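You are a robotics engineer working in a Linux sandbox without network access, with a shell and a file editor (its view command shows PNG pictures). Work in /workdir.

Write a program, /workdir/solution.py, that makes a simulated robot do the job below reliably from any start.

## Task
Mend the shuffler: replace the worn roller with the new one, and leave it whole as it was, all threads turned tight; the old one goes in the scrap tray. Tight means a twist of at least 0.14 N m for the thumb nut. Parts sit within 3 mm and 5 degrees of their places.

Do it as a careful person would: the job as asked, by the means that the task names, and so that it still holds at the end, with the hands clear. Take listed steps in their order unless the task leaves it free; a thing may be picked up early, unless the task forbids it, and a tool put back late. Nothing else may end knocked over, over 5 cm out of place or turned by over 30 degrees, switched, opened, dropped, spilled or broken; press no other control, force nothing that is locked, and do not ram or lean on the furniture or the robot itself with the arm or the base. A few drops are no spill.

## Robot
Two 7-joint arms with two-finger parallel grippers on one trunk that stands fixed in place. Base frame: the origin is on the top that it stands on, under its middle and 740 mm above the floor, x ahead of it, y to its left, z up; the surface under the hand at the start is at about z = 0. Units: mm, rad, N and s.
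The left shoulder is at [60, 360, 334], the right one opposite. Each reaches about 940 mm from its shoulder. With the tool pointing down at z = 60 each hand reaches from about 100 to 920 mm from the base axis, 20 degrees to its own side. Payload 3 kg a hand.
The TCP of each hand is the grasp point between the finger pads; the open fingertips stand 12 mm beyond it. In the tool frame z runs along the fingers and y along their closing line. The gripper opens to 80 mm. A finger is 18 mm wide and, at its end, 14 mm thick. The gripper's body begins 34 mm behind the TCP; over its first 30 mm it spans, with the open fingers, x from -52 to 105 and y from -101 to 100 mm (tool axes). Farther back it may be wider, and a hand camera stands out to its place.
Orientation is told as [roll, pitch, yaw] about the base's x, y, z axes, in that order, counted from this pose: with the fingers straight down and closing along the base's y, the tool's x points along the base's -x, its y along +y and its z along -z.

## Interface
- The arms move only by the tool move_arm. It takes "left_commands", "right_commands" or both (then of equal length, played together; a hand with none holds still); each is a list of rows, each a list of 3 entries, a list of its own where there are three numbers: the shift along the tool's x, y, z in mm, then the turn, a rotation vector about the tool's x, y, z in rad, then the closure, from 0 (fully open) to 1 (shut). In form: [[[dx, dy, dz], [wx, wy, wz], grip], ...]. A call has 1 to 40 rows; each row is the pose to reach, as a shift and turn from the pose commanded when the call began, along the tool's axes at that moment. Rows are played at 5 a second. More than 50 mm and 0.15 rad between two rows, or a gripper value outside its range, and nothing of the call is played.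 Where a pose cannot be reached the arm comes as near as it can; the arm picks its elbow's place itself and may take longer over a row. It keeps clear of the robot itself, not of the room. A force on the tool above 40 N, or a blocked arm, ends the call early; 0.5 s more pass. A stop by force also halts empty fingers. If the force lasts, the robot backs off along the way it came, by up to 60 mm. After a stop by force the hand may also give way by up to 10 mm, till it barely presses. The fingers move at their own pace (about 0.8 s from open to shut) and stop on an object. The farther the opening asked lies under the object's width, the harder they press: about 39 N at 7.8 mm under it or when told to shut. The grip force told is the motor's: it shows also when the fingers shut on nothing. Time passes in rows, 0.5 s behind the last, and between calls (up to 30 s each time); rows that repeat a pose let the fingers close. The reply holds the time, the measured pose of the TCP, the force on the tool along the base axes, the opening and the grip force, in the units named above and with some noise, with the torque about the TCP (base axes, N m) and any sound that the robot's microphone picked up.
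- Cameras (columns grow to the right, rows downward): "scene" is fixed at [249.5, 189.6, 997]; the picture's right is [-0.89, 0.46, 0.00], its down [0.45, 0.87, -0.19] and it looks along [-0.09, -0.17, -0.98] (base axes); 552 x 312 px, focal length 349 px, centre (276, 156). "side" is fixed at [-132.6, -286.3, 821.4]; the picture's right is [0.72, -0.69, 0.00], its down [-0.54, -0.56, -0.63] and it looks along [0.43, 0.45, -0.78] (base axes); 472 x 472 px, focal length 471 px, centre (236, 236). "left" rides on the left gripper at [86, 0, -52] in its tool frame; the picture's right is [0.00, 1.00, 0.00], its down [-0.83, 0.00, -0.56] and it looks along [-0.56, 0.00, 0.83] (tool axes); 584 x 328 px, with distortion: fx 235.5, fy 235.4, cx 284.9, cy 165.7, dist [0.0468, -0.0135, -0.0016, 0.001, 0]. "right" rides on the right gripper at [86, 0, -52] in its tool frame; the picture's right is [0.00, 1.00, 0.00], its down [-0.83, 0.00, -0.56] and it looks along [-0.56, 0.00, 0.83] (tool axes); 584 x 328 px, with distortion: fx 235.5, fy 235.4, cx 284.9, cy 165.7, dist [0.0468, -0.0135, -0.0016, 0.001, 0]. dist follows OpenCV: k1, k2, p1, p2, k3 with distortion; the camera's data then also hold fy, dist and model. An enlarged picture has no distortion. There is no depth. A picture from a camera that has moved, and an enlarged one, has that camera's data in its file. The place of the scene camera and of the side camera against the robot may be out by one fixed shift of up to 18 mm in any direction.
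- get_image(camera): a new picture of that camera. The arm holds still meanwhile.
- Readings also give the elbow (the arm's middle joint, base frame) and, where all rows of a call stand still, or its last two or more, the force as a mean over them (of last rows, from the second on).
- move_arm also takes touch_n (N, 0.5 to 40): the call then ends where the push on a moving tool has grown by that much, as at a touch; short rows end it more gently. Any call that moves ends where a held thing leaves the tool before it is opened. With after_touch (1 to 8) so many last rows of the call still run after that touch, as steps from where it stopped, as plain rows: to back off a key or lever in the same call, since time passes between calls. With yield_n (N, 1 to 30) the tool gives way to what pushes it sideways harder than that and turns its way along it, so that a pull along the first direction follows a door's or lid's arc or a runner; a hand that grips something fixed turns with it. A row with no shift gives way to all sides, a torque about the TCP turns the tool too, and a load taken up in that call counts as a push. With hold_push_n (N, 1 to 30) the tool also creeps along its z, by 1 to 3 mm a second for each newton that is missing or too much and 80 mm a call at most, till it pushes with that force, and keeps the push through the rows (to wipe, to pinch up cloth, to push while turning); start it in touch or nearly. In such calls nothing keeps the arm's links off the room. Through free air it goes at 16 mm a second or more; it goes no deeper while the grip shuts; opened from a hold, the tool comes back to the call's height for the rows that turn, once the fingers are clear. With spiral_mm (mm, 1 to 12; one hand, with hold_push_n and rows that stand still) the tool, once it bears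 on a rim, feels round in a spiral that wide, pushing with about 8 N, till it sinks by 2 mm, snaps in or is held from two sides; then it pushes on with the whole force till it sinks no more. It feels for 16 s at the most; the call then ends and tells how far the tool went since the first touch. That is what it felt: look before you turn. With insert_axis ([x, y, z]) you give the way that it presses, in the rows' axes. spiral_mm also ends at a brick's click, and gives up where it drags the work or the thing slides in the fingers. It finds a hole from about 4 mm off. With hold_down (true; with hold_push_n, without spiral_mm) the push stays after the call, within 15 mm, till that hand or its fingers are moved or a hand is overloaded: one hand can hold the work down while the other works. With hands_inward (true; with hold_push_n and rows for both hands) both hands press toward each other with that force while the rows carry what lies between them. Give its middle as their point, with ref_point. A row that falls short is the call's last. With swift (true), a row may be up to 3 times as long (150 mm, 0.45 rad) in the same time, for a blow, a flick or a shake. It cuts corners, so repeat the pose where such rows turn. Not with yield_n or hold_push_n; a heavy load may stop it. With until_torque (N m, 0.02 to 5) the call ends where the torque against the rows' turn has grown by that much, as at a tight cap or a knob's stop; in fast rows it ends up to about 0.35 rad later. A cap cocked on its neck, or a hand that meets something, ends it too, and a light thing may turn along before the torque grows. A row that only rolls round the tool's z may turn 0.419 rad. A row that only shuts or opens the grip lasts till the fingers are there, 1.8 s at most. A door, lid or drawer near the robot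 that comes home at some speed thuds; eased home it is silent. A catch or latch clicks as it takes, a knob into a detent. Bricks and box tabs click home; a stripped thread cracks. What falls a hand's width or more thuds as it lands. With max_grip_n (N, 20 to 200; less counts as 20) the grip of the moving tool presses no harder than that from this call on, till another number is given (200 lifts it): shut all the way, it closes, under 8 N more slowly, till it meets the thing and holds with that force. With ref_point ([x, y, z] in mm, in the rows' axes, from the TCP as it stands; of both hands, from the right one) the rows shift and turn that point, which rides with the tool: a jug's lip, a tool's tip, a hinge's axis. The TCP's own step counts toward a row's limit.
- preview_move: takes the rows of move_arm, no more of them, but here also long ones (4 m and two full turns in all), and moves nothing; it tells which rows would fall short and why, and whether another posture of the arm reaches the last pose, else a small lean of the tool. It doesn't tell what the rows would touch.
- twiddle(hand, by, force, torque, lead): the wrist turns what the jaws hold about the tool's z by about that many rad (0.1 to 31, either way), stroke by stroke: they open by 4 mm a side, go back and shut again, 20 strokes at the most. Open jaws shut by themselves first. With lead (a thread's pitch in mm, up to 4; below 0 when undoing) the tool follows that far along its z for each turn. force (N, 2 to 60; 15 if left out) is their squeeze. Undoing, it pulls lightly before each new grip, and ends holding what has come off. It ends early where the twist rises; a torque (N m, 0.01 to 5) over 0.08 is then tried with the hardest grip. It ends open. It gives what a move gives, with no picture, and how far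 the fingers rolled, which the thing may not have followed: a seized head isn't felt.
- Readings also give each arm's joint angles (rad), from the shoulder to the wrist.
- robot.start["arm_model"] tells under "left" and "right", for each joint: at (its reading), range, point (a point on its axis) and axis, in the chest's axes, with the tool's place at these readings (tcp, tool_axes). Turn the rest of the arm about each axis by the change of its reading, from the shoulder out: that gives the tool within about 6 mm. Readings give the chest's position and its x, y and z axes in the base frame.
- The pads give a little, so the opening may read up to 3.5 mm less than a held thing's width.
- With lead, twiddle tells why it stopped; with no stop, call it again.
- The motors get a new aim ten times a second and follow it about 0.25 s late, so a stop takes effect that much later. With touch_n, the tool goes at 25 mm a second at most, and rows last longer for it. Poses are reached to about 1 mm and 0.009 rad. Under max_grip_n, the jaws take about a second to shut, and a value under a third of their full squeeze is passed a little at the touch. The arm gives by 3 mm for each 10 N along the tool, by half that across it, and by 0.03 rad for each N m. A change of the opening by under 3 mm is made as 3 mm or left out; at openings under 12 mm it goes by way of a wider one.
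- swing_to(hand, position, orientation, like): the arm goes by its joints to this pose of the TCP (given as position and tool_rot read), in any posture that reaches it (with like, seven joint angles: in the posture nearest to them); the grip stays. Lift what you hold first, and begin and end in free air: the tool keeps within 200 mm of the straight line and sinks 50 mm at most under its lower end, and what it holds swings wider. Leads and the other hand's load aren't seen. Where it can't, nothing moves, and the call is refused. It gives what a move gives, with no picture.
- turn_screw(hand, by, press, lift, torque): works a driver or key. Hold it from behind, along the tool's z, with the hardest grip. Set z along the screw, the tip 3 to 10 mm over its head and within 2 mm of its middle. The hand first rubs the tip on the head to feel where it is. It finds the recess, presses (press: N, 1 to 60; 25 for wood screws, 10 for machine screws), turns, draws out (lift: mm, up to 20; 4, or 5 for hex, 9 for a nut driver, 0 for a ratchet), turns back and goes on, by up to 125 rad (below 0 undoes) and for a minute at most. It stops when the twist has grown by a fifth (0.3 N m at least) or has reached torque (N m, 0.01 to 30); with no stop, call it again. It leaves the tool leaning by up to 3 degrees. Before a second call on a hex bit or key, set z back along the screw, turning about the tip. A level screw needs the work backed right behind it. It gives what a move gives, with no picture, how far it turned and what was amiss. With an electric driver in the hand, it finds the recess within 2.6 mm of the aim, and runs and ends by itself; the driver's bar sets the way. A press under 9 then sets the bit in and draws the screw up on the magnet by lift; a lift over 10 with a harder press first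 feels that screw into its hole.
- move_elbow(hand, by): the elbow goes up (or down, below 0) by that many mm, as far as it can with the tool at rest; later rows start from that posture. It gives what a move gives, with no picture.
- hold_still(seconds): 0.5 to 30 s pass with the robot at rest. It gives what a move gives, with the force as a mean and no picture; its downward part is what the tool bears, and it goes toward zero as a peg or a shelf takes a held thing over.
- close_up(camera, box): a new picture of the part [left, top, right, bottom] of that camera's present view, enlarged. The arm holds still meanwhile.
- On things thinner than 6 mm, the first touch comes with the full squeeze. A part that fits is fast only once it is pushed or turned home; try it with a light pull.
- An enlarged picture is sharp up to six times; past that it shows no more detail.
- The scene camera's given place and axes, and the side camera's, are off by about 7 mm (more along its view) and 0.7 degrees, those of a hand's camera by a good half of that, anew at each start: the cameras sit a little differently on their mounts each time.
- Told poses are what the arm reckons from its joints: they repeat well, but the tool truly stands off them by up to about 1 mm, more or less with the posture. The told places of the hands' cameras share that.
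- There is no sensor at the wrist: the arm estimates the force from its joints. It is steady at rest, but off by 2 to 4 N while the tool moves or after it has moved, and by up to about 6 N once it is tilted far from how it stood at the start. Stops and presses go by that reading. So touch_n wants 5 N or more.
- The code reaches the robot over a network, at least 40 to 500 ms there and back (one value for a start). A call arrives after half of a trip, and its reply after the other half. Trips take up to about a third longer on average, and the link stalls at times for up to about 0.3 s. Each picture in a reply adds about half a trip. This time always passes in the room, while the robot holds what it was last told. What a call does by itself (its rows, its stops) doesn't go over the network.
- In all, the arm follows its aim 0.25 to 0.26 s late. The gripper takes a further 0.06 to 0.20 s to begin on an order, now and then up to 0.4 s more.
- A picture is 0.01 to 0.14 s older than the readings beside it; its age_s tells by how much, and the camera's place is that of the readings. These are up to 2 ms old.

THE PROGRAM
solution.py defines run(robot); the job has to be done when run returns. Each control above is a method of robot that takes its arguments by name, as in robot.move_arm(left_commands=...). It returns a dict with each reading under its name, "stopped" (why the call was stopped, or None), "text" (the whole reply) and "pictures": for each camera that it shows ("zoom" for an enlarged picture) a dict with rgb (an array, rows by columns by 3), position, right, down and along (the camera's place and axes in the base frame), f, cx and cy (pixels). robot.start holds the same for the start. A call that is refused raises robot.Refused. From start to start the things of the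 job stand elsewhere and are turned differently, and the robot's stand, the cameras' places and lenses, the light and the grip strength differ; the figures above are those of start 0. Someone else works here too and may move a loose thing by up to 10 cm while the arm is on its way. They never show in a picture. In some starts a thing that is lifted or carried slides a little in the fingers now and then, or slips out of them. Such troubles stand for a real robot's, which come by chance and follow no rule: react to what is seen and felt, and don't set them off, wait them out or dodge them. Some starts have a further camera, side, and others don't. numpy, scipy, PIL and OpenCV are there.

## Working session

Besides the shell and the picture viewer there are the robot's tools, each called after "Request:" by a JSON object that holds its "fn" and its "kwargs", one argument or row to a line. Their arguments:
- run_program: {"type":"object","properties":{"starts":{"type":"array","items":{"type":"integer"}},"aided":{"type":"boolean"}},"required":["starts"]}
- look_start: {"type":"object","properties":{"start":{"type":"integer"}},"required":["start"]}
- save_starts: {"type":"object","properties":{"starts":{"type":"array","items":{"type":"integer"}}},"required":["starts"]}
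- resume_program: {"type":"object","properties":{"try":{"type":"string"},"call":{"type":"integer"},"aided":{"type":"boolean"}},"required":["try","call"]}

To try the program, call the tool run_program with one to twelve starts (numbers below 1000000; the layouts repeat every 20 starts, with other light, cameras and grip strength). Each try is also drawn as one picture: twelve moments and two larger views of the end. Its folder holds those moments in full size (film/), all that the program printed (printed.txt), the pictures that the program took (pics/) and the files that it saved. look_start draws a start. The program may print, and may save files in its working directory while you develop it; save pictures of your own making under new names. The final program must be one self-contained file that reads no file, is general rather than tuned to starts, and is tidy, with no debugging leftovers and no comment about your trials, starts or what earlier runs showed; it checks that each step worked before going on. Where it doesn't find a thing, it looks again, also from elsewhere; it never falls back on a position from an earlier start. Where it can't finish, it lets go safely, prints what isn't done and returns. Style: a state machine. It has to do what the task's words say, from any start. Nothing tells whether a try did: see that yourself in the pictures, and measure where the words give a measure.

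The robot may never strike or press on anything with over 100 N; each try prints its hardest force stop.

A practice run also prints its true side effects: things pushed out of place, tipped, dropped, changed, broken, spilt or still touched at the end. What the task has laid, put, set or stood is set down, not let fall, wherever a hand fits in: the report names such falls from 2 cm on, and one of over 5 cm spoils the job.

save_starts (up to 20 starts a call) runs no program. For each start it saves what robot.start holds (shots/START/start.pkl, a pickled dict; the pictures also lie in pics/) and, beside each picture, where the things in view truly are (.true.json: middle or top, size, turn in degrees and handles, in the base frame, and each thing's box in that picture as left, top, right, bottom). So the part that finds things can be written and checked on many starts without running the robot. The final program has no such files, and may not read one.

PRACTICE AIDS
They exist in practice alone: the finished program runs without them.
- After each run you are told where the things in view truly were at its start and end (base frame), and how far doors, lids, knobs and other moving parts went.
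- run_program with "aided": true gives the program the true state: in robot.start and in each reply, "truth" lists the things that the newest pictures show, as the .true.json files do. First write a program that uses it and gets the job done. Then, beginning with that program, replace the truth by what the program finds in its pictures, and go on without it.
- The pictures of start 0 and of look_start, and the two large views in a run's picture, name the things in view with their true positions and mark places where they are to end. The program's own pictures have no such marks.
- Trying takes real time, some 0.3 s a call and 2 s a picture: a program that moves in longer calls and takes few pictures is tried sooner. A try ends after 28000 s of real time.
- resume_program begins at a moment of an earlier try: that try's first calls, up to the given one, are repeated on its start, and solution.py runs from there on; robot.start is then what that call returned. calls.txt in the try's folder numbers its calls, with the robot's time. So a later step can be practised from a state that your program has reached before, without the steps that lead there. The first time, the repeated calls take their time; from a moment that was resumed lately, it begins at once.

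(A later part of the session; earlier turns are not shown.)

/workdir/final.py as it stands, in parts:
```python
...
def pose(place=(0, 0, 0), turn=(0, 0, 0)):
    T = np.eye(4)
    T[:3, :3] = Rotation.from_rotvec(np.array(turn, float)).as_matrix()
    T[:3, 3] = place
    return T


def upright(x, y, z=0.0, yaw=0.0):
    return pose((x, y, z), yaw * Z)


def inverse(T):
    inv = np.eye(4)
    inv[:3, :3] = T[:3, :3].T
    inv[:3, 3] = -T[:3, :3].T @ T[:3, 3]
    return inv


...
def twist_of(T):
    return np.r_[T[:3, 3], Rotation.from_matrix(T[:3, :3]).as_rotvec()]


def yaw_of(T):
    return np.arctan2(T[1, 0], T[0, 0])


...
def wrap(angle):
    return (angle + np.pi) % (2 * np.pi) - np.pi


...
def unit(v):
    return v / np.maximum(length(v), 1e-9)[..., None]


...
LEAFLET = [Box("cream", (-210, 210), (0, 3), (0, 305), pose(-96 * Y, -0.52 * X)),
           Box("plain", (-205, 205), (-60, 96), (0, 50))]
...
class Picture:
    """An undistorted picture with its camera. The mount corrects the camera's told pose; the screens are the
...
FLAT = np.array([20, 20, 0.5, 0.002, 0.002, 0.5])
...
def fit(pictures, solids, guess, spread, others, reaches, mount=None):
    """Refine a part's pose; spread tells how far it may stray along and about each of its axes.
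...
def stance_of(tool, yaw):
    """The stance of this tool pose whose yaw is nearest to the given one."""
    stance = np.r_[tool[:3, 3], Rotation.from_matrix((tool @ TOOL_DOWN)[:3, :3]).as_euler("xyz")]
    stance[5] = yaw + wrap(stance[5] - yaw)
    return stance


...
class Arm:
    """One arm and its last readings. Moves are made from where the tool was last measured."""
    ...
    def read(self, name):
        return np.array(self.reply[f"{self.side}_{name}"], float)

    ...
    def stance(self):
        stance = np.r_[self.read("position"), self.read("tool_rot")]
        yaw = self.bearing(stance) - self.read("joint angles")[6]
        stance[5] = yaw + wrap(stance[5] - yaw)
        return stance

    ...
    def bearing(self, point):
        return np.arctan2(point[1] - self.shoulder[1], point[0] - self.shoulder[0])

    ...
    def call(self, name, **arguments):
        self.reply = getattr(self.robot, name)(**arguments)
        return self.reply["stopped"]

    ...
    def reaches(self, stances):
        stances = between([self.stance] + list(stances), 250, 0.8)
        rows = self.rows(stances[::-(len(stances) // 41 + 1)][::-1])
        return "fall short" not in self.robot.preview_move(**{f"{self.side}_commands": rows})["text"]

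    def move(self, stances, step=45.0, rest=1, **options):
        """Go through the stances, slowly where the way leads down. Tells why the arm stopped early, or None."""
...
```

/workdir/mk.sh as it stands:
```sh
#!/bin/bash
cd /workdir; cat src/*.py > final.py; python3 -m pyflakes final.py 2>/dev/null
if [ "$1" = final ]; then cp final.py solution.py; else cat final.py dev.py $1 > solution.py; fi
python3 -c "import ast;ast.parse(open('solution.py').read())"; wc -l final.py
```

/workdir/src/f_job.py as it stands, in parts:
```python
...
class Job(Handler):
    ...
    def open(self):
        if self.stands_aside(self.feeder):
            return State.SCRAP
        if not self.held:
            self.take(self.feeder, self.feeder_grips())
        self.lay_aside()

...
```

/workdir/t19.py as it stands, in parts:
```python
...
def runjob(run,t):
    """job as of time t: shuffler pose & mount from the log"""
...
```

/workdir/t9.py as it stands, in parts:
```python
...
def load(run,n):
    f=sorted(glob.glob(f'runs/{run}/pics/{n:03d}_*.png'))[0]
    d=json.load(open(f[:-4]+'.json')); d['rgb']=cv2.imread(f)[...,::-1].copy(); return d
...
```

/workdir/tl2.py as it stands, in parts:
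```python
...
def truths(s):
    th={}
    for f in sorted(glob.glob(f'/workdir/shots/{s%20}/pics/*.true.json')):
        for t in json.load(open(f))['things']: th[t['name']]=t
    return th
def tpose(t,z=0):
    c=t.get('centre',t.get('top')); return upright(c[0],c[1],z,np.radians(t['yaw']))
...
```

```bash
cd /workdir && cat dev.py ev.sh lg.sh ctx.sh; cat t15.py tl2.py
```

```text
# ================================================================ development only
import time as _time, pickle as _pickle, sys as _sys, traceback as _tb
np.set_printoptions(precision=2, suppress=True, linewidth=220)
_log = open('log.txt', 'w', buffering=1)
_state = dict(n=0, t=0, truth={})
def log(*a): print('%7.1f' % _state['t'], *a, file=_log)
def _show(T): return np.r_[T[:3, 3], np.degrees(Rotation.from_matrix(T[:3, :3]).as_euler('xyz'))].round(1)
class _Robot:
    def __init__(s, r): s._r = r; s.start = r.start; s.Refused = r.Refused; s.count = 0
    def __getattr__(s, name):
        f = getattr(s._r, name)
        def g(**kw):
            s.count += 1
            if name == 'move_arm' and _state.get('drop') is not None and 'right_commands' in kw:
                rows = kw['right_commands']; k = _state['drop']
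                if k < len(rows):
                    _state['drop'] = None
                    rows = [[a, b, c if i < k else max(0, 1 - (_state['w'] + 9) / 80)] for i, (a, b, c) in enumerate(rows[:k + 3])]
                    f(right_commands=rows + rows[-1:]); o = f(right_commands=[[[0, 0, 0], [0, 0, 0], 1]] * 2)
                    o['stopped'] = 'the held thing left the tool'; _state['t'] = o['t']
                    log('!! INJECTED DROP at', o['right_position'], 'row', k); return o
                _state['drop'] -= len(rows)
            o = f(**kw); _state['t'] = o.get('t', _state['t'])
            short = {k: (len(v) if k.endswith('commands') else v) for k, v in kw.items()}
            if name == 'preview_move':
                if 'fall short' in o['text']: log('   preview', o['text'][:170].replace('\n', ' '))
                return o
            if name == 'close_up':
                _state['raw'] = o['pictures']['zoom']
                if o.get('truth'):
                    now = ['%s %s %d/%s' % (t['name'], [int(v) for v in t.get('centre', t.get('top'))], t['yaw'], t.get('tilt')) for t in o['truth']]
                    fresh = [t for t in now if t not in _state['truth']]
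                    for t in fresh: _state['truth'][t] = 1
                    if fresh: log('      truth', '; '.join(fresh))
                return o
            if name == 'twiddle' and not _state.get('tw'): _state['tw'] = log('keys', [k for k in o if not k.startswith(('left', 'right'))]) or 1
            extra = ' | '.join(l for l in o['text'].split('chest axes')[-1].split('\n')[1:] if not l.startswith(('head pan', 'stops so far')))
            if name != 'hold_still' or extra:
                log('   #%d' % s.count, name, short, '->', o['right_position'], o['right_tool_rot'], 'F', o['right_ft_force'], 'w', o['right_grip_width'], o['right_gripper_force'], 'el', [int(v) for v in o['right_elbow']], ('>> ' + extra[:400]) if extra else '', ('STOP ' + o['stopped'][:60]) if o['stopped'] else '')
            return o
        return g
def _overlay(pic, solids, T, others):
    sc = 1.5
    im = cv2.resize((np.clip(pic.rgb, 0, 1) ** .8 * 255).astype('u1')[..., ::-1], None, fx=sc, fy=sc, interpolation=cv2.INTER_CUBIC).copy()
    P, N, w = edge_marks(pic, solids, T, others, 1.0, 1.5)
    if len(P):
        m = (apply(inverse(pic.camera) @ T, P) * N).sum(1)
        for a, ww, mm in zip(pic.project(apply(T, P))[0], w, m):
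            c = (255, 0, 255) if ww < .3 else (0, 255, 0) if abs(mm) < .3 else (0, 255, 255) if abs(mm) < .7 else (255, 128, 0)
            cv2.circle(im, tuple(int(x) for x in np.round(((a + .5) * sc - .5) * 8)), 8, c, -1, cv2.LINE_AA, 3)
    return im
_fit = fit
def fit(pictures, solids, guess, spread, others, reaches, mount=None):
    t0 = _time.process_time()
    T, share, m = _fit(pictures, solids, guess, spread, others, reaches, mount)
    _state['n'] += 1; n = _state['n']
    fr = _sys._getframe(1); who = None
    while fr and (fr.f_code.co_name in ('fit_thing', 'refit', '<genexpr>', 'best')): fr = fr.f_back
    who = fr.f_locals.get('thing'); who = who.name if who else '?'
    if fr.f_code.co_name == 'trial':
        _state.setdefault('tr', []).append('%.2f' % share); _state['hp'] = pictures[0]; _state['hs'] = (solids, guess, others)
        return T, share, m
    if fr.f_code.co_name == 'tumbled':
        _state.setdefault('tum', []).append('%.2f' % share); _state['pics'] = pictures
        return T, share, m
    log(' fit%03d' % n, who, fr.f_code.co_name, 'pics', len(pictures), 'share %.2f' % share, _show(T), 'd', (twist_of(inverse(guess) @ T) * [1, 1, 1, 57.3, 57.3, 57.3]).round(2), '' if m is None else 'mount %s' % (twist_of(m) * [1, 1, 1, 57.3, 57.3, 57.3]), '%.1fs' % (_time.process_time() - t0))
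    if len(pictures) == 1 or mount is not None:
        cv2.imwrite('fit%03d.jpg' % n, _overlay(pictures[-1], solids, T, others), [cv2.IMWRITE_JPEG_QUALITY, 85])
        if share < 0.55 or spread is IN_HAND:
            p = pictures[-1]
            _pickle.dump(dict(raw=p.raw, gains=p.gains, camera=p.camera, guess=guess, T=T, spread=spread, reaches=reaches,
                              solids=[(type(s).__name__, vars(s)) for s in solids],
                              others=[([(type(s).__name__, vars(s)) for s in so], U) for so, U in others]), open('fit%03d.pkl' % n, 'wb'))
    return T, share, m
_init = Picture.__init__
def _pinit(self, raw, gains, *a):
    _init(self, raw, gains, *a); self.raw, self.gains = raw, gains
Picture.__init__ = _pinit
_search = search
def search(pictures, solids, key, *a, **k):
    t0 = _time.process_time()
    T, score = _search(pictures, solids, key, *a, **k)
    log(' search', key, '%.2f' % score, None if T is None else _show(T), '%.1fs' % (_time.process_time() - t0))
    return T, score
def _wrap(name):
    f = getattr(Job, name)
    def g(self, *a, **k):
        log('==', name.upper(), *[x.name for x in a if isinstance(x, Thing)])
        try:
            r = f(self, *a, **k)
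        except Exception as e:
            log('!!', name, repr(e)); raise
        if isinstance(r, Grip): log('   grip', _show(r.tool @ TOOL_DOWN), r.opening, twist_of(r.turn)[3:])
        return r
    setattr(Job, name, g)
for _n in [s.name.lower() for s in State if s is not State.DONE] + ['reach_round', 'lay', 'seat', 'find', 'locate']: _wrap(_n)
_feel = Handler.feel
def _feel2(self, goal, *a, **k):
    log('   feel from err', (self.arm.stance - goal).round(3)); r = _feel(self, goal, *a, **k); log('   feel end err', (self.arm.stance - goal).round(3)); return r
Handler.feel = _feel2
_locate = Job.locate
def _locate2(self, thing):
    _state['tum'] = []
    try: _locate(self, thing)
    finally:
        log('   located', thing.name, _show(thing.place), thing.level, 'centre', apply(thing.place, (thing.cloud.max(0) + thing.cloud.min(0)) / 2).round(1), 'tilt %d' % np.degrees(np.arccos(np.clip(thing.place[2, 2], -1, 1))), ' '.join(_state['tum']))
        for p in _state.pop('pics', []):
            _state['n'] += 1
            cv2.imwrite('fit%03d.jpg' % _state['n'], _overlay(p, thing.solids, thing.place, self.parts([thing])), [cv2.IMWRITE_JPEG_QUALITY, 85])
        log('   overlays up to', _state['n'])
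Job.locate = _locate2
_ch = Handler.check_hold
def _ch2(self):
    _state['tr'] = []; t = self.held; before = t.local
    _ch(self); _state['n'] += 1; n = _state['n']
    log(' hold%03d' % n, t.name, 'kept' if t.local is before else 'd %s' % (twist_of(t.local @ inverse(before)) * [1, 1, 1, 57.3, 57.3, 57.3]).round(1), 'centre', apply(t.place, (t.cloud.max(0) + t.cloud.min(0)) / 2).round(1), 'tilt %d' % np.degrees(np.arccos(np.clip(t.place[2, 2], -1, 1))), ' '.join(_state['tr'][:14]), len(_state['tr']))
    cv2.imwrite('fit%03d.jpg' % n, _overlay(_state['hp'], t.solids, t.place, self.parts()), [cv2.IMWRITE_JPEG_QUALITY, 85])
Handler.check_hold = _ch2
import os as _os, re as _re
_START = int((_re.findall(r'start(\d+)', _os.getcwd()) or [0])[0]); log('cwd', _os.getcwd())
_rng = np.random.default_rng(_START); _dropped = set()
_visit = Mover.visit
def _visit2(self, options):
    who = _sys._getframe(1).f_code.co_name
    if 100000 <= _START < 300000 and self.held and who == 'carry':
        key = (id(self.held), _sys._getframe(2).f_code.co_name)
        if key not in _dropped:
            _dropped.add(key)
            if _rng.random() < (0.6 if _START < 200000 else 1):
                go = self.go
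                def go2(path, **k):
                    if _rng.random() < 0.35: path = [raised(p, _rng.uniform(20, 60)) for p in path[:-1]] + path[-1:]
                    n = len(between([self.arm.stance] + list(path), 45, .14))
                    _state['drop'], _state['w'] = int(_rng.integers(0, max(1, n - 1))), self.held_width
                    return go(path, **k)
                self.go = go2
                try: return _visit(self, options)
                finally: del self.go; _state['drop'] = None
    return _visit(self, options)
Mover.visit = _visit2
if 200000 <= _START < 300000:
    def _unscrew(self):
        nut = self.nuts[_START // 20 % 2]
        log('== DROP TEST round', _state.get('round', 0))
        if self.stands_aside(nut):
            print('stands after round', _state.get('round', 0))
            _state['round'] = _state.get('round', 0) + 1
            if _state['round'] > 3: return State.DONE
            _dropped.discard((id(nut), 'seat'))
            pictures = self.measure(self.shuffler); self.take(nut, self.nut_grips(nut))
            tip = shifted(NUT_SEATS[_START // 20 % 2], THREAD_LENGTH * Z)
            self.seat(self.shuffler, pictures, [tip @ pose(turn=turn * Z) for turn in TWELFTHS], LEAD_IN)
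        if nut.carrier is self.shuffler: self.turn_off(nut)
        elif not self.held: self.take(nut, self.nut_grips(nut))
        self.set_up(nut)
    Job.unscrew = _unscrew
def run(robot):
    try:
        Job(_Robot(robot)).run()
    except Exception:
        log(_tb.format_exc()); print(_tb.format_exc()[-600:])
#!/bin/bash
# events only: ev.sh RUN t0 t1 [width]
/workdir/lg.sh $1 ${2:-0} ${3:-99999} 400 | grep -E "grip \[|!!|truth|located|== (DROP|LAY|REACH|SEAT)|STOP|passed its limit|feel end|thumb nut confirm|roller confirm" | grep -v "!! \(unscrew\|screw\|scrap\|fit_roller\|open\|close\)" | sed -e 's/card shuffler[^;]*; //; s/feed roller[^;]*; //; s/\(tilt [0-9]*\) .*/\1/; s/ pics 1//' | cut -c1-${4:-170}
#!/bin/bash
# usage: lg.sh run from to  (times)
awk -v a=${2:-0} -v b=${3:-99999} '$1+0>=a && $1+0<=b' /workdir/runs/$1/log.txt | sed -e "s/{'right_commands': //; s/move_arm/mv/; s/'//g; s/stopped in row \([0-9]*\) (right hand): the force on the tool changed by as much as was asked; the commanded pose now lies on the rows line, as far along as the tool got/TOUCH/; s/STOP stopped in row.*//; s/right hand would fall short: //; s/no clear posture reaches.*//; s/  */ /g" | awk '/preview/{n++; if(n<=2)print; next} {if(n>2)print "   ("n" previews)"; n=0; print}' | cut -c1-${4:-210}
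#!/bin/bash
# usage: ctx.sh run pattern before after [nth]
/workdir/lg.sh $1 0 99999 ${6:-190} | grep -v "feel from" | grep -m ${5:-1} -B$3 -A$4 -E "$2" | tail -$(($3+$4+1))
import sys,warnings; warnings.simplefilter('ignore')
src=open('/workdir/tl2.py').read()
fin=open('/workdir/final.py').read()
for a in sys.argv[1:]:
    x,y=a.split('=>'); assert x in fin,x; fin=fin.replace(x,y)
exec(src.replace("open('/workdir/final.py').read()","fin"))
rng=np.random.default_rng(5)
def lying(x,y,tilt,head,nut,floor=0):
    T=pose(turn=head*Z)@pose(turn=tilt*Y); T[:3,3]=(x,y,floor-(nut.cloud@T[2,:3]).min()); return T
def plan(j,nut):
    obstacles=j.obstacles([nut]); grips=j.nut_grips(nut)
    clears={o:j.clearance(obstacles,1,o) for o in {g.opening for g in grips}}
    for g in grips:
        a=j.approach(g.on(nut.place),clears[g.opening])
        if a: return g,a[1]
    return None,None
res=[]
for s in range(20):
    j=job(int(s)); nut=j.nuts[0]; nut.shape(NUT)
    for k in range(3):
        while True:
            loc=np.array([rng.uniform(-100,170),rng.uniform(-130,130),0]); p=apply(j.shuffler.place,loc)
            inbin=79<loc[0]<136 and abs(loc[1])<47
            g=gap([x for so,T in j.parts([nut]) for x in placed(so,T)],p[None]+10*Z)
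            if inbin or g>14: break
        tilt=rng.choice([np.pi,1.29]); nut.lie(lying(p[0],p[1],tilt,rng.uniform(0,6.28),nut,16.5*inbin))
        t0=time.time(); gr,st=plan(j,nut)
        res.append(gr is not None)
        print(f'{s:2d} loc {loc[:2].round()} gap {g:.0f} xy {p[:2].round()} tilt {np.degrees(tilt):.0f}:','NO' if gr is None else st[2:5],'%.0fs'%(time.time()-t0),flush=True)
print(np.mean(res))
import pickle,time,glob,json
exec(open('/workdir/final.py').read())
np.set_printoptions(precision=2,suppress=True,linewidth=200)
def truths(s):
    th={}
    for f in sorted(glob.glob(f'/workdir/shots/{s%20}/pics/*.true.json')):
        for t in json.load(open(f))['things']: th[t['name']]=t
    return th
def tpose(t,z=0):
    c=t.get('centre',t.get('top')); return upright(c[0],c[1],z,np.radians(t['yaw']))
def job(s):
    class R: start=pickle.load(open(f'/workdir/shots/{s}/start.pkl','rb'))
    j=Job(R); th=truths(s)
    j.shuffler.put(tpose(th['card feeder'])); j.new.put(tpose(th['new roller'],19)); j.tray.put(tpose(th['scrap tray'])); j.leaflet.put(tpose(th['leaflet']))
    return j
```

```bash
cd /workdir && mkdir -p old/src_021 && cp src/*.py old/src_021/ && ls runs | tail -14 && grep -n "shape(" src/*.py && head -c 1500 runs/021_start200018/calls.txt; ls runs/021_start200018/pics | head -8; cat t21.py | head -40
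```

```text
020_start36
020_start38
021_start200001
021_start200005
021_start200010
021_start200014
021_start200018
021_start200022
021_start200032
021_start200037
021_start23
021_start35
021_start36
021_start38
src/b_vision.py:125:    rays = picture.rays((pixels + offsets[:, None, None] * normals).reshape(-1, 2))
src/b_vision.py:127:    reach, colours, hits = reach.reshape(4, -1), colours_of(hits).reshape(4, -1), hits.reshape(4, -1)
src/d_world.py:14:        self.shape(solids)
src/d_world.py:16:    def shape(self, solids):
src/f_job.py:209:        self.worn.shape(WORN_ROLLER)
src/f_job.py:328:        nut.shape(SEATED_NUT)
src/f_job.py:350:                nut.shape(NUT)
src/f_job.py:395:        self.sound.shape(ROLLER)
src/f_job.py:404:            thing.shape(NUT if thing in self.nuts else thing.solids)
1 6.0 s move_arm
2 7.6 s move_arm
3 7.6 s preview_move
4 11.4 s move_arm
5 12.5 s hold_still
6 12.5 s close_up
7 13.6 s hold_still
8 13.7 s close_up
9 13.8 s preview_move
10 16.2 s move_arm
11 17.2 s hold_still
12 17.3 s close_up
13 17.8 s preview_move
14 21.2 s move_arm
15 22.3 s hold_still
16 22.3 s close_up
17 24.2 s preview_move
18 27.0 s move_arm
19 28.1 s hold_still
20 28.1 s close_up
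21 28.6 s preview_move
22 32.1 s move_arm
23 33.2 s hold_still
24 33.2 s close_up
25 33.8 s preview_move
26 38.4 s move_arm
27 41.4 s move_arm
28 42.4 s hold_still
29 42.5 s close_up
30 42.9 s preview_move
31 47.5 s move_arm
32 51.5 s move_arm
33 52.5 s hold_still
34 52.6 s close_up
35 54.1 s preview_move
36 55.5 s move_arm
37 56.6 s hold_still
38 56.7 s close_up
39 57.0 s preview_move
40 61.1 s move_arm
41 62.2 s hold_still
42 62.2 s close_up
43 64.3 s move_arm
44 64.3 s preview_move
45 67.3 s move_arm
46 68.4 s hold_still
47 68.4 s close_up
48 69.9 s move_arm
49 71.2 s move_arm
50 136.3 s twiddle
51 137.2 s move_arm
52 138.2 s move_arm
53 210.7 s twiddle
54 211.7 s move_arm
55 212.6 s move_arm
56 243.8 s twiddle
57 244.8 s move_arm
58 246.6 s move_arm
59 247.7 s move_arm
60 248.8 s hold_still
61 248.8 s close_up
62 250.5 s hold_still
63 250.5 s close_up
64 251.9 s move_elbow
65 252.3 s preview_move
66 256.9 s move_arm
67 258.2 s move_arm
68 259.2 s move_arm
69 260.6 s move_arm
70 261.6 s hold_still
71 261.7 s close_up
72 262.2 s preview_move
73 265.0 s move_arm
74 266.0 s hold_still
75 2000_left.json
000_left.png
000_right.json
000_right.png
000_scene.json
000_scene.png
000_side.json
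000_side.png
exec(open('t19.py').read().split("if __name__")[0])
import sys
C=pickle.load(open('cases.pkl','rb'))
def setup(i):
    run,t,ts,tr=C[i]; j=runjob(run,t); P=pics(j,run,ts); c=np.array(tr[0],float)
    # which nuts are still seated: judge by colour
    n=Thing("thumb nut",NUT,"brass",axis=Z); j.things.append(n); n.put(upright(*(c+[8,8,-12])))
    for o in j.nuts:
        top=apply(o.place,[(0,0,NUT_HEIGHT)]); v=[p.patch('brass',top,7.)[0] for p in P if p.shows(p.project(top)[0],10)[0]]
        if (v and max(v)<.6) or length(top[0]-c)<20: j.things.remove(o)
    return j,n,P,c,tr
if __name__=='__main__':
  for i in map(int,sys.argv[1:]):
    j,n,P,c,tr=setup(i); t0=time.time()
    m,v=j.likeliest(n,P,[]); t1=time.time(); out=''
    if v>.25 and length(m-c)<25:
        T,s=j.tumbled(n,P,m); r=[]
        each=[j.fit_thing(n,[p],T,LOOSE/10,WIDENING[0])[1] for p in P]
        wrong=max([q for U,q in r if U[:3,2]@T[:3,2]<.85],default=0)
        out='fit %.2f (other %.2f) err %s tilt %d/%d each %s'%(s,wrong,(apply(T,11.9*Z)-c).round(1),np.degrees(np.arccos(T[2,2])),tr[2],np.array(each))
    print(i,C[i][0][4:],c.astype(int),'vote %.2f'%v,None if m is None else (m-c).round(),'%.1fs'%(time.time()-t0),out,flush=True)
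```

```bash
cd /workdir && ./ctx.sh 021_start200018 'joint 5, 6 at its end|joint 6 at its end' 14 8 1 230; grep -c preview runs/021_start200018/log.txt
```

```text
 362.7 hold041 thumb nut d [ 1.1 -0.6 -0.5 0. -0.8 0.1] centre [435. -15. 53.5] tilt 76 0.93 1
 366.8 #150 mv 15} -> [457.0, -243.1, 67.2] [0.002, 0.618, 3.027] F [-2.1, 1.6, 1.3] w 20.4 44.9 el [195, -266, 616] 
 367.9 truth thumb nut [451, -242, 57] 174/79
 367.9 hold043 thumb nut d [-0.3 0.1 -0.1 0. -0.3 -0. ] centre [ 450.9 -241.7 57.3] tilt 81 0.92 1
 369.0 #153 mv 2} -> [457.2, -242.0, 46.5] [0.002, 0.618, 3.028] F [-2.3, 1.6, 1.9] w 20.4 45.5 el [209, -250, 602] 
 371.7 #154 mv 11, touch_n: 5.0} -> [458.6, -242.6, 20.7] [0.002, 0.618, 3.027] F [-0.8, 1.5, 2.0] w 20.4 44.7 el [227, -238, 587] >> TOUCH 
 372.7 #155 mv 2, touch_n: 5.0} -> [458.6, -242.5, 20.7] [0.002, 0.618, 3.027] F [-1.5, 1.4, 2.0] w 20.4 44.8 el [227, -238, 587] >> TOUCH 
 372.7 feel end err [ 0.86 0.11 5.42 0. -0. -0. ]
 373.9 #156 mv 2} -> [458.6, -242.6, 20.7] [0.002, 0.618, 3.037] F [-1.4, 1.6, 1.8] w 33.3 0.1 el [227, -239, 586] 
 375.0 #157 mv 3} -> [432.2, -240.1, 57.1] [0.002, 0.618, 3.037] F [-1.7, 1.9, 1.3] w 33.3 0.0 el [191, -265, 618] 
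 375.0 == LOCATE thumb nut
 377.6 #159 mv 8} -> [448.1, -240.4, 87.1] [-0.002, 0.0, 3.033] F [-2.0, 1.0, 0.2] w 33.3 0.0 el [260, -266, 574] 
 378.7 truth thumb nut [452, -242, 10] 174/74
 382.6 #163 mv 15} -> [457.3, -233.1, 85.1] [-0.016, -0.002, 1.463] F [-0.2, 0.9, 1.1] w 33.3 0.1 el [264, -264, 570] 
 383.6 preview row 1, 2, 3, 4 (row 1: joint 5, 6 at its end (1 is at the shoulder); short by 4.0 mm and 0.017 rad; another posture of the arm reaches the la
 383.6 preview row 3, 4, 5, 6, 7, 8, 9, 10, 11, 12, 13, 14, 15, 16, 17 (row 3: joint 5, 6 at its end (1 is at the shoulder); short by 37.0 mm and 0.017 rad;
   (200 previews)
 383.6 located thumb nut [ 439.9 -240.5 6.7 75.3 0. 84.9] None centre [ 451.4 -241.5 9.8] tilt 75 
 383.6 overlays up to 44
 383.6 == RECOVER
 411.9 #366 mv 2} -> [457.3, -233.1, 85.1] [-0.016, -0.002, 1.463] F [-0.2, 0.8, 1.0] w 33.3 0.1 el [264, -264, 570] 
 413.0 #367 mv 2} -> [457.3, -233.1, 85.1] [-0.016, -0.002, 1.463] F [-0.1, 0.8, 1.0] w 40.3 0.1 el [264, -264, 570] 
 414.1 fit045 shuffler confirm pics 1 share 0.00 [ 329.3 207.9 0. 0. 0. -117.5] d [0. 0. 0. 0. 0. 0.] 0.0s
2420
```

```bash
cd /workdir && sed -n 158,170p runs/021_start200018/calls.txt; cat > x1.py <<'EOF'
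def run(robot):
    arm = Arm.__new__(Arm); arm.robot, arm.side, arm.reply = robot, 'right', robot.start
    arm.shoulder = np.array([60., -360, 334]); arm.closure = 0.5
    def show(tag): print(tag, arm.stance.round(2), arm.read('joint angles'), arm.read('elbow'), arm.reply['stopped'])
    show('start')
    here = arm.stance
    axis = unit(np.cross(here[:3] - arm.shoulder, Z))
    way = [stance_of(pose(arm.shoulder, a * axis) @ pose(-arm.shoulder) @ arm.place, here[5]) for a in (0.15, 0.3, 0.45, 0.6)]
    print(arm.reaches(way)); print(arm.move(way)); show('arc')
    s = arm.stance
    try:
        arm.call('swing_to', hand='right', position=[float(v) for v in s[:3]], orientation=[0, 0, float(wrap(arm.bearing(s) + 0.8))], like=[float(arm.bearing(s)), 0, 0, 2, 0, 1.1, -0.8])
        show('swing'); print(arm.reply['text'][:600])
    except robot.Refused as e: print('refused', e)
EOF
./mk.sh x1.py
```

```text
158 375.0 s move_arm
159 375.1 s preview_move
160 377.6 s move_arm
161 378.7 s hold_still
162 378.7 s close_up
163 378.9 s preview_move
164 382.6 s move_arm
165 383.6 s hold_still
166 383.7 s close_up
167 383.8 s preview_move
168 384.0 s preview_move
169 384.1 s preview_move
170 384.2 s preview_move
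1755 final.py
```

Request:
{"fn": "resume_program", "kwargs": {
  "try": "021_start200018",
  "call": 163,
  "aided": true
}}

```text
start 200018: the program ran to its end; ended at 387 s after 3 calls; force stops 0; side effects: none; picture: runs/022_start200018/film.png
truly, at the start (base frame, mm): card shuffler middle [308.0, 166.0, 46.0], turned -118.0 degrees; card feeder middle [330.0, 207.0, 90.0], turned -118.0 degrees; feed roller middle [342.0, 229.0, 69.0], turned -118.0 degrees; new roller middle [194.0, 418.0, 19.0], turned -118.0 degrees; thumb nut middle [279.0, 235.0, 91.0], turned -118.0 degrees; thumb nut middle [381.0, 180.0, 91.0], turned -118.0 degrees; worn roller middle [318.0, 185.0, 69.0], turned -118.0 degrees; scrap tray top [305.0, -50.0, 4.0], turned -90.0 degrees; leaflet middle [585.0, 95.0, 133.0], turned -105.0 degrees; scrap tray middle [305.0, -50.0, 13.0], turned -90.0 degrees; roller rest middle [194.0, 418.0, 11.0], turned -118.0 degrees
truly, at the end (base frame, mm): card shuffler middle [307.0, 166.0, 46.0], turned -118.0 degrees; card feeder middle [329.0, 207.0, 90.0], turned -118.0 degrees; feed roller middle [341.0, 229.0, 69.0], turned -118.0 degrees; new roller middle [194.0, 418.0, 19.0], turned -118.0 degrees; thumb nut middle [452.0, -242.0, 10.0], turned 174.0 degrees; thumb nut middle [381.0, 180.0, 91.0], turned -118.0 degrees; worn roller middle [318.0, 185.0, 69.0], turned -118.0 degrees; scrap tray top [304.0, -50.0, 4.0], turned -90.0 degrees; leaflet middle [589.0, 96.0, 133.0], turned -105.0 degrees; scrap tray middle [304.0, -50.0, 13.0], turned -90.0 degrees
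start [ 447.8  -240.4    87.1    -0.      0.      3.03] [ 0.56  0.5  -0.34  2.11 -2.84 -0.57  0.11] [ 260.9 -266.1  574.1] None
True
None
arc [ 512.3  -219.7   359.7    -0.26    0.55    2.96] [ 2.59  0.17 -2.41  2.11 -2.83 -0.58  0.1 ] [  94.1 -315.9  655.9] None
swing [ 512.8 -219.8  359.9    0.    -0.     1.1] [ 0.32 -0.24 -0.02  2.27 -0.    1.12 -0.8 ] [  64.8 -360.1  661. ] None
t: 387.0
left_position: [-139.0, 710.3, 399.9]
left_tool_rot: [0.0, 0.0, 2.101]
left_ft_force: [-0.1, 0.5, 0.0]
left_torque: [-0.1, -0.01, 0.18]
left_grip_width: 79.9
left_gripper_force: 0.1
left_joint angles: [-1.34, -0.616, -0.618, 2.37, -0.353, 1.311, 0.33]
left_elbow: [-16.0, 246.9, 631.0]
right_position: [512.8, -219.8, 359.9]
right_tool_rot: [0.0, -0.002, 1.101]
right_ft_force: [-0.8, 1.0, 0.2]
right_torque: [0.0, -0.06, -0.13]
right_grip_width: 40.3
right_gripper_force: 0.0
right_joint angles: [0.321, -0.241, -0.019, 2.265, -0.003, 1.117, -0.798]
right_elbow: [64.8, -360.1, 661.0]
chest
```

```bash
cd /workdir && sed -n 1,40p t19.py; grep -E "survey|calibrate pics 4|leaflet" runs/021_start36/log.txt | cut -c1-260 | head -8; ls runs/021_start36/pics | sed -n 9,20p
```

```text
exec(open('t13.py').read().split("SET=")[0])
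def runjob(run,t):
    """job as of time t: shuffler pose & mount from the log"""
    s=int(run.split('start')[1]); j=job(s%20); j.gains=gains(run)
    for l in open(f'runs/{run}/log.txt'):
        w=l.split()
        try:
            if float(w[0])>t: break
        except: continue
        m=re.search(r'mount \[(.*?)\]',l)
        if m: v=np.array(m.group(1).split(),float); j.mount=pose(v[:3],v[3:]/57.3)
        m=re.search(r'shuffler \w+ pics \d share (\S+) \[(.*?)\]',l)
        if m and float(m.group(1))>.7: v=np.array(m.group(2).split(),float); j.shuffler.put(upright(v[0],v[1],v[2],np.radians(v[5])))
        m=re.search(r'search cream (\S+) \[(.*?)\]',l)
        if m: v=np.array(m.group(2).split(),float); j.leaflet.put(upright(v[0],v[1],v[2],np.radians(v[5])))
    return j
def pics(j,run,ts):
    out=[]
    for t in ts:
        p=Picture(pic(run,t),j.gains,j.mount); tool=p.told@inverse(j.told_camera); p.screens=[(fingers(40),tool)]; out.append(p)
    return out
def overlay(pic, solids, T, others):
    sc = 1.5
    im = cv2.resize((np.clip(pic.rgb, 0, 1) ** .8 * 255).astype('u1')[..., ::-1], None, fx=sc, fy=sc, interpolation=cv2.INTER_CUBIC).copy()
    P, N, w = edge_marks(pic, solids, T, others, 1.0, 1.0)
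    if len(P):
        m = (apply(inverse(pic.camera) @ T, P) * N).sum(1)
        for a, ww, mm in zip(pic.project(apply(T, P))[0], w, m):
            c = (255, 0, 255) if ww < .3 else (0, 255, 0) if abs(mm) < .3 else (0, 255, 255) if abs(mm) < .7 else (255, 128, 0)
            cv2.circle(im, tuple(int(x) for x in np.round(((a + .5) * sc - .5) * 8)), 8, c, -1, cv2.LINE_AA, 3)
    c=((pic.project(T[:3,3])[0]+.5)*sc).astype(int); im=cv2.copyMakeBorder(im,150,150,150,150,0); c=np.clip(c,0,[im.shape[1]-300,im.shape[0]-300])
    return im[c[1]:c[1]+300,c[0]:c[0]+300]
if __name__=='__main__':
    run='020_start38'; j=runjob(run,416); P=pics(j,run,(397.9,403.5,415.8)); n=j.nuts[0]
    print([x.place[:3,3] for x in j.nuts])
    n.shape(NUT); n.put(upright(265.8,103.5,17))
    for rough in (upright(270.4,97.8,0),upright(273,104,16.5)):
        r=list(j.tumbled(n,P,[rough])); print(np.array([s for _,s in r]))
        T,s=best(r); print(apply(T,12*Z),T[:3,2],s)
    cv2.imwrite('v/a.png',np.hstack([overlay(p,n.solids,T,j.parts([n])) for p in P]))
   17.8       truth roller rest [170, 270, 11] -67/0; leaflet [645, 264, 133] -91/0
   17.8  fit001 ? survey pics 2 share 0.94 [642.2 264.4  13.4  -0.2   0.1 -90.7] d [  4.75 -11.99  13.39  -0.25   0.11  -2.3 ]  0.0s
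   54.9  fit006 ? calibrate pics 4 share 0.93 [ 423.4  212.8    0.    -0.1    0.  -117. ] d [ 4.77 -1.3   0.04 -0.09  0.03  0.07] mount [-3.2   1.35  6.98  0.16  0.2   0.09] 1.0s
008_zoom.json
008_zoom.png
010_zoom.json
010_zoom.png
015_zoom.json
015_zoom.png
020_zoom.json
020_zoom.png
025_zoom.json
025_zoom.png
030_zoom.json
030_zoom.png
```

```bash
cd /workdir && sed -n 1,25p t13.py | cut -c1-220; cat > t30.py <<'EOF'
exec(open('t19.py').read().split("if __name__")[0])
import os
def raw(f):
    d=json.load(open(f)); d['rgb']=cv2.imread(f[:-4]+'png')[...,::-1]; return d
rows=[]
for run in sorted(r for r in os.listdir('runs') if r[:3] in('019','020','021')):
    try: j=runjob(run,80)
    except Exception as e: print(run,e); continue
    s=int(run.split('start')[1]); fs=sorted(glob.glob(f'runs/{run}/pics/*_zoom.json'),key=lambda f:int(f.split('/')[-1].split('_')[0]))[1:4]
    t=truths(s)['leaflet']; true=tpose(t)
    P=[Picture(raw(f),j.gains) for f in fs]
    T0,s0,_=fit(P[:2],LEAFLET,j.leaflet.place,3*FLAT,(),(30,20,12,8))
    for p in P: p.camera=p.told@j.mount
    T1,s1,_=fit(P[:2],LEAFLET,T0,3*FLAT,(),(12,8,5))
    T2,s2,_=fit(P[:2],LEAFLET,upright(*T0[:2,3],0,yaw_of(T0)),FLAT,(),(16,12,8,5))
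    e=[(twist_of(inverse(true)@T)*[1,1,1,57.3,57.3,57.3])[[0,1,2,5]].round(1) for T in (T0,T1,T2)]
    rows.append(e); print(run,*e,'%.2f %.2f %.2f'%(s0,s1,s2))
rows=np.array(rows); print(rows.mean(0)); print(rows.std(0))
EOF
python3 t30.py
```

```text
exec(open('tl2.py').read())
import re
def zooms(run): return [float(l.split()[1]) for l in open(f'runs/{run}/calls.txt') if 'close_up' in l]
def pic(run,t,g=None):
    z=zooms(run); fs=sorted(glob.glob(f'runs/{run}/pics/*zoom*.png'),key=lambda f:int(f.split('/')[-1].split('_')[0])); k=int(np.argmin(np.abs(np.array(z)-t)))
    d=json.load(open(fs[k][:-4]+'.json')); d['rgb']=cv2.imread(fs[k])[...,::-1].copy(); return d
def gains(run): return pickle.load(open(sorted(glob.glob(f'runs/{run}/*.pkl'))[0],'rb'))['gains']
SET=[('016_start1',738.8),('016_start1',745.1),('016_start1',758.8),('016_start1',779),('016_start100000',842),('016_start100000',848),('016_start100000',856),('016_start4',624),('016_start7',585),('016_start4',12)]
if __name__=='__main__':
    ims=[]
    for run,t in SET:
        p=Picture(pic(run,t),gains(run))
        a=(np.clip(p.rgb,0,1)*255).astype('u1')[...,::-1]
        v=p.hsv[...,2]; b=cv2.applyColorMap((np.clip(v/.7,0,1)*255).astype('u1'),cv2.COLORMAP_JET)
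        c=cv2.cvtColor((p.tint('drab')*255).astype('u1'),cv2.COLOR_GRAY2BGR)
        ims.append(cv2.resize(np.hstack([a,b,c]),(990,200)))
    cv2.imwrite('v/a.png',np.vstack([np.hstack(ims[i:i+2]) for i in range(0,10,2)]))
019_start22 [ 1.9 -2.5 11.9  0.3] [-0.6 -1.7  4.1  0.2] [-0.7 -1.4  3.6  0.2] 0.93 0.93 0.93
019_start23 [ 0.7 -3.1 -3.5  0.6] [-2.7 -1.3  1.7  0.8] [-2.2 -2.4  2.3  0.7] 0.80 0.78 0.78
019_start24 [ 0.3 -0.5 -6.2  0.4] [0.1 1.6 2.5 0.4] [0.  1.5 2.4 0.4] 0.88 0.88 0.87
019_start25 [ 3.  -2.4  5.9 -0.5] [ 1.   0.9  3.2 -0.4] [ 1.1  0.4  2.1 -0.4] 0.97 0.97 0.97
019_start26 [-5.6  3.1 -3.9  0.3] [-1.2 -0.3  1.3  0.4] [-1.3 -0.2  0.4  0.5] 0.91 0.91 0.91
019_start27 [-2.2  5.6  1.1 -0.1] [-1.4  0.9  2.   0.1] [-1.6  1.   0.1  0.1] 0.92 0.92 0.91
019_start28 [-4.4  0.6 -7.7  0.4] [-2.   0.6  2.7  0.3] [-1.4 -0.4  3.   0.2] 0.81 0.81 0.82
019_start29 [ 4.  -5.6  3.1  0.3] [-0.4 -2.   4.5  0.4] [-0.6 -1.5  3.7  0.4] 0.93 0.93 0.93
019_start30 [ 1.3 -2.   5.4 -0.2] [-0.4  2.1  2.8 -0.2] [-0.3  2.   1.7 -0.2] 0.95 0.95 0.94
019_start35 [ 1.8  6.7  2.5 -0.7] [-1.7 -0.3  2.4 -0.1] [-1.8 -0.4  1.9 -0.2] 0.87 0.86 0.86
019_start36 [-0.4 -2.5 10.6  0.5] [-0.6 -1.   4.9  0.3] [-0.8 -0.3  4.4  0.4] 0.82 0.80 0.80
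019_start38 [-2.8  1.2  1.  -0.2] [ 0.6  0.4  3.1 -0.4] [-0.1  0.6  1.2 -0.4] 0.86 0.83 0.84
020_start200001 list index out of range
020_start200009 list index out of range
020_start200014 list index out of range
020_start200022 list index out of range
020_start200032 [-0.3  5.  -5.3  0.2] [-2.8 -1.2  0.7  0.8] [-2.8 -1.4  0.5  0.7] 0.88 0.88 0.88
020_start200037 [-1.6  0.5 15.8  0.2] [-0.6  0.2  4.1 -0.1] [-0.6  0.2  3.6 -0.1] 0.95 0.95 0.95
020_start23 list index out of range
020_start26 [-5.8  3.  -4.4  0.3] [-1.4 -0.2  0.5  0.4] [-1.4 -0.2 -0.1  0.4] 0.91 0.91 0.91
020_start27 [-2.   5.3  1.5 -0.1] [-0.6  0.8  3.  -0. ] [-0.8  1.   0.3  0.1] 0.92 0.92 0.92
020_start35 list index out of range
020_start36 list index out of range
020_start38 [-2.8  1.4  0.8 -0.2] [-0.6 -0.6  4.1 -0.3] [-0.4 -0.2  1.2 -0.3] 0.86 0.83 0.84
021_start200001 [ 2.1  3.3 -0.4  0.3] [-1.1  0.9  1.6  0.6] [-1.1  0.9  1.2  0.6] 0.84 0.82 0.82
021_start200005 [-2.2  0.8 -0.9  0.2] [-2.   0.2  1.6  0.1] [-2.   0.2  0.8  0.1] 0.96 0.96 0.97
021_start200010 [-0.9 -7.7 -4.  -0. ] [-1.5  0.2  1.5 -0. ] [-1.3  0.2  0.6 -0. ] 0.94 0.94 0.94
021_start200014 [-1.7  5.9 14.5 -0. ] [0.1 0.5 5.8 0.1] [0.1 0.7 4.8 0.1] 0.84 0.83 0.83
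021_start200018 [-1.1 -2.5  4.6 -0.3] [-1.2 -0.4  6.2 -0.2] [-1.3  0.2  1.4 -0.3] 0.82 0.79 0.81
021_start200022 [-1.3 -5.4 -0.1  0.6] [-2.4 -2.5  4.4  0.4] [-2.5 -2.1  4.   0.4] 0.93 0.92 0.93
021_start200032 [-0.4  5.3 -5.2  0.3] [-1.3  1.1  1.9  0.6] [-1.3  1.1  1.7  0.6] 0.88 0.88 0.88
021_start200037 [-1.4  0.6 15.5  0.2] [-0.4  0.3  3.2 -0. ] [-0.4  0.3  2.8 -0. ] 0.96 0.95 0.95
021_start23 [ 0.5 -3.  -3.8  0.7] [-3.  -1.   1.7  0.8] [-2.6 -2.2  2.5  0.7] 0.80 0.78 0.78
021_start35 [ 2.1  6.7  2.4 -0.7] [-0.6  0.2  2.4 -0.3] [-0.6  0.1  1.7 -0.3] 0.87 0.86 0.86
021_start36 [-0.5 -2.5 10.4  0.6] [-1.3 -0.7  1.9  0.6] [-1.2 -0.4  4.6  0.3] 0.83 0.82 0.81
021_start38 [-2.8  1.3  1.  -0.2] [-0.9 -1.2  4.6 -0.2] [-0.6 -0.8  1.2 -0.3] 0.85 0.83 0.83
[[-0.78  0.57  2.16  0.11]
 [-1.07 -0.12  2.91  0.18]
 [-1.05 -0.12  2.06  0.15]]
[[2.34 3.88 6.62 0.37]
 [0.95 1.06 1.44 0.36]
 [0.86 1.08 1.4  0.35]]
```

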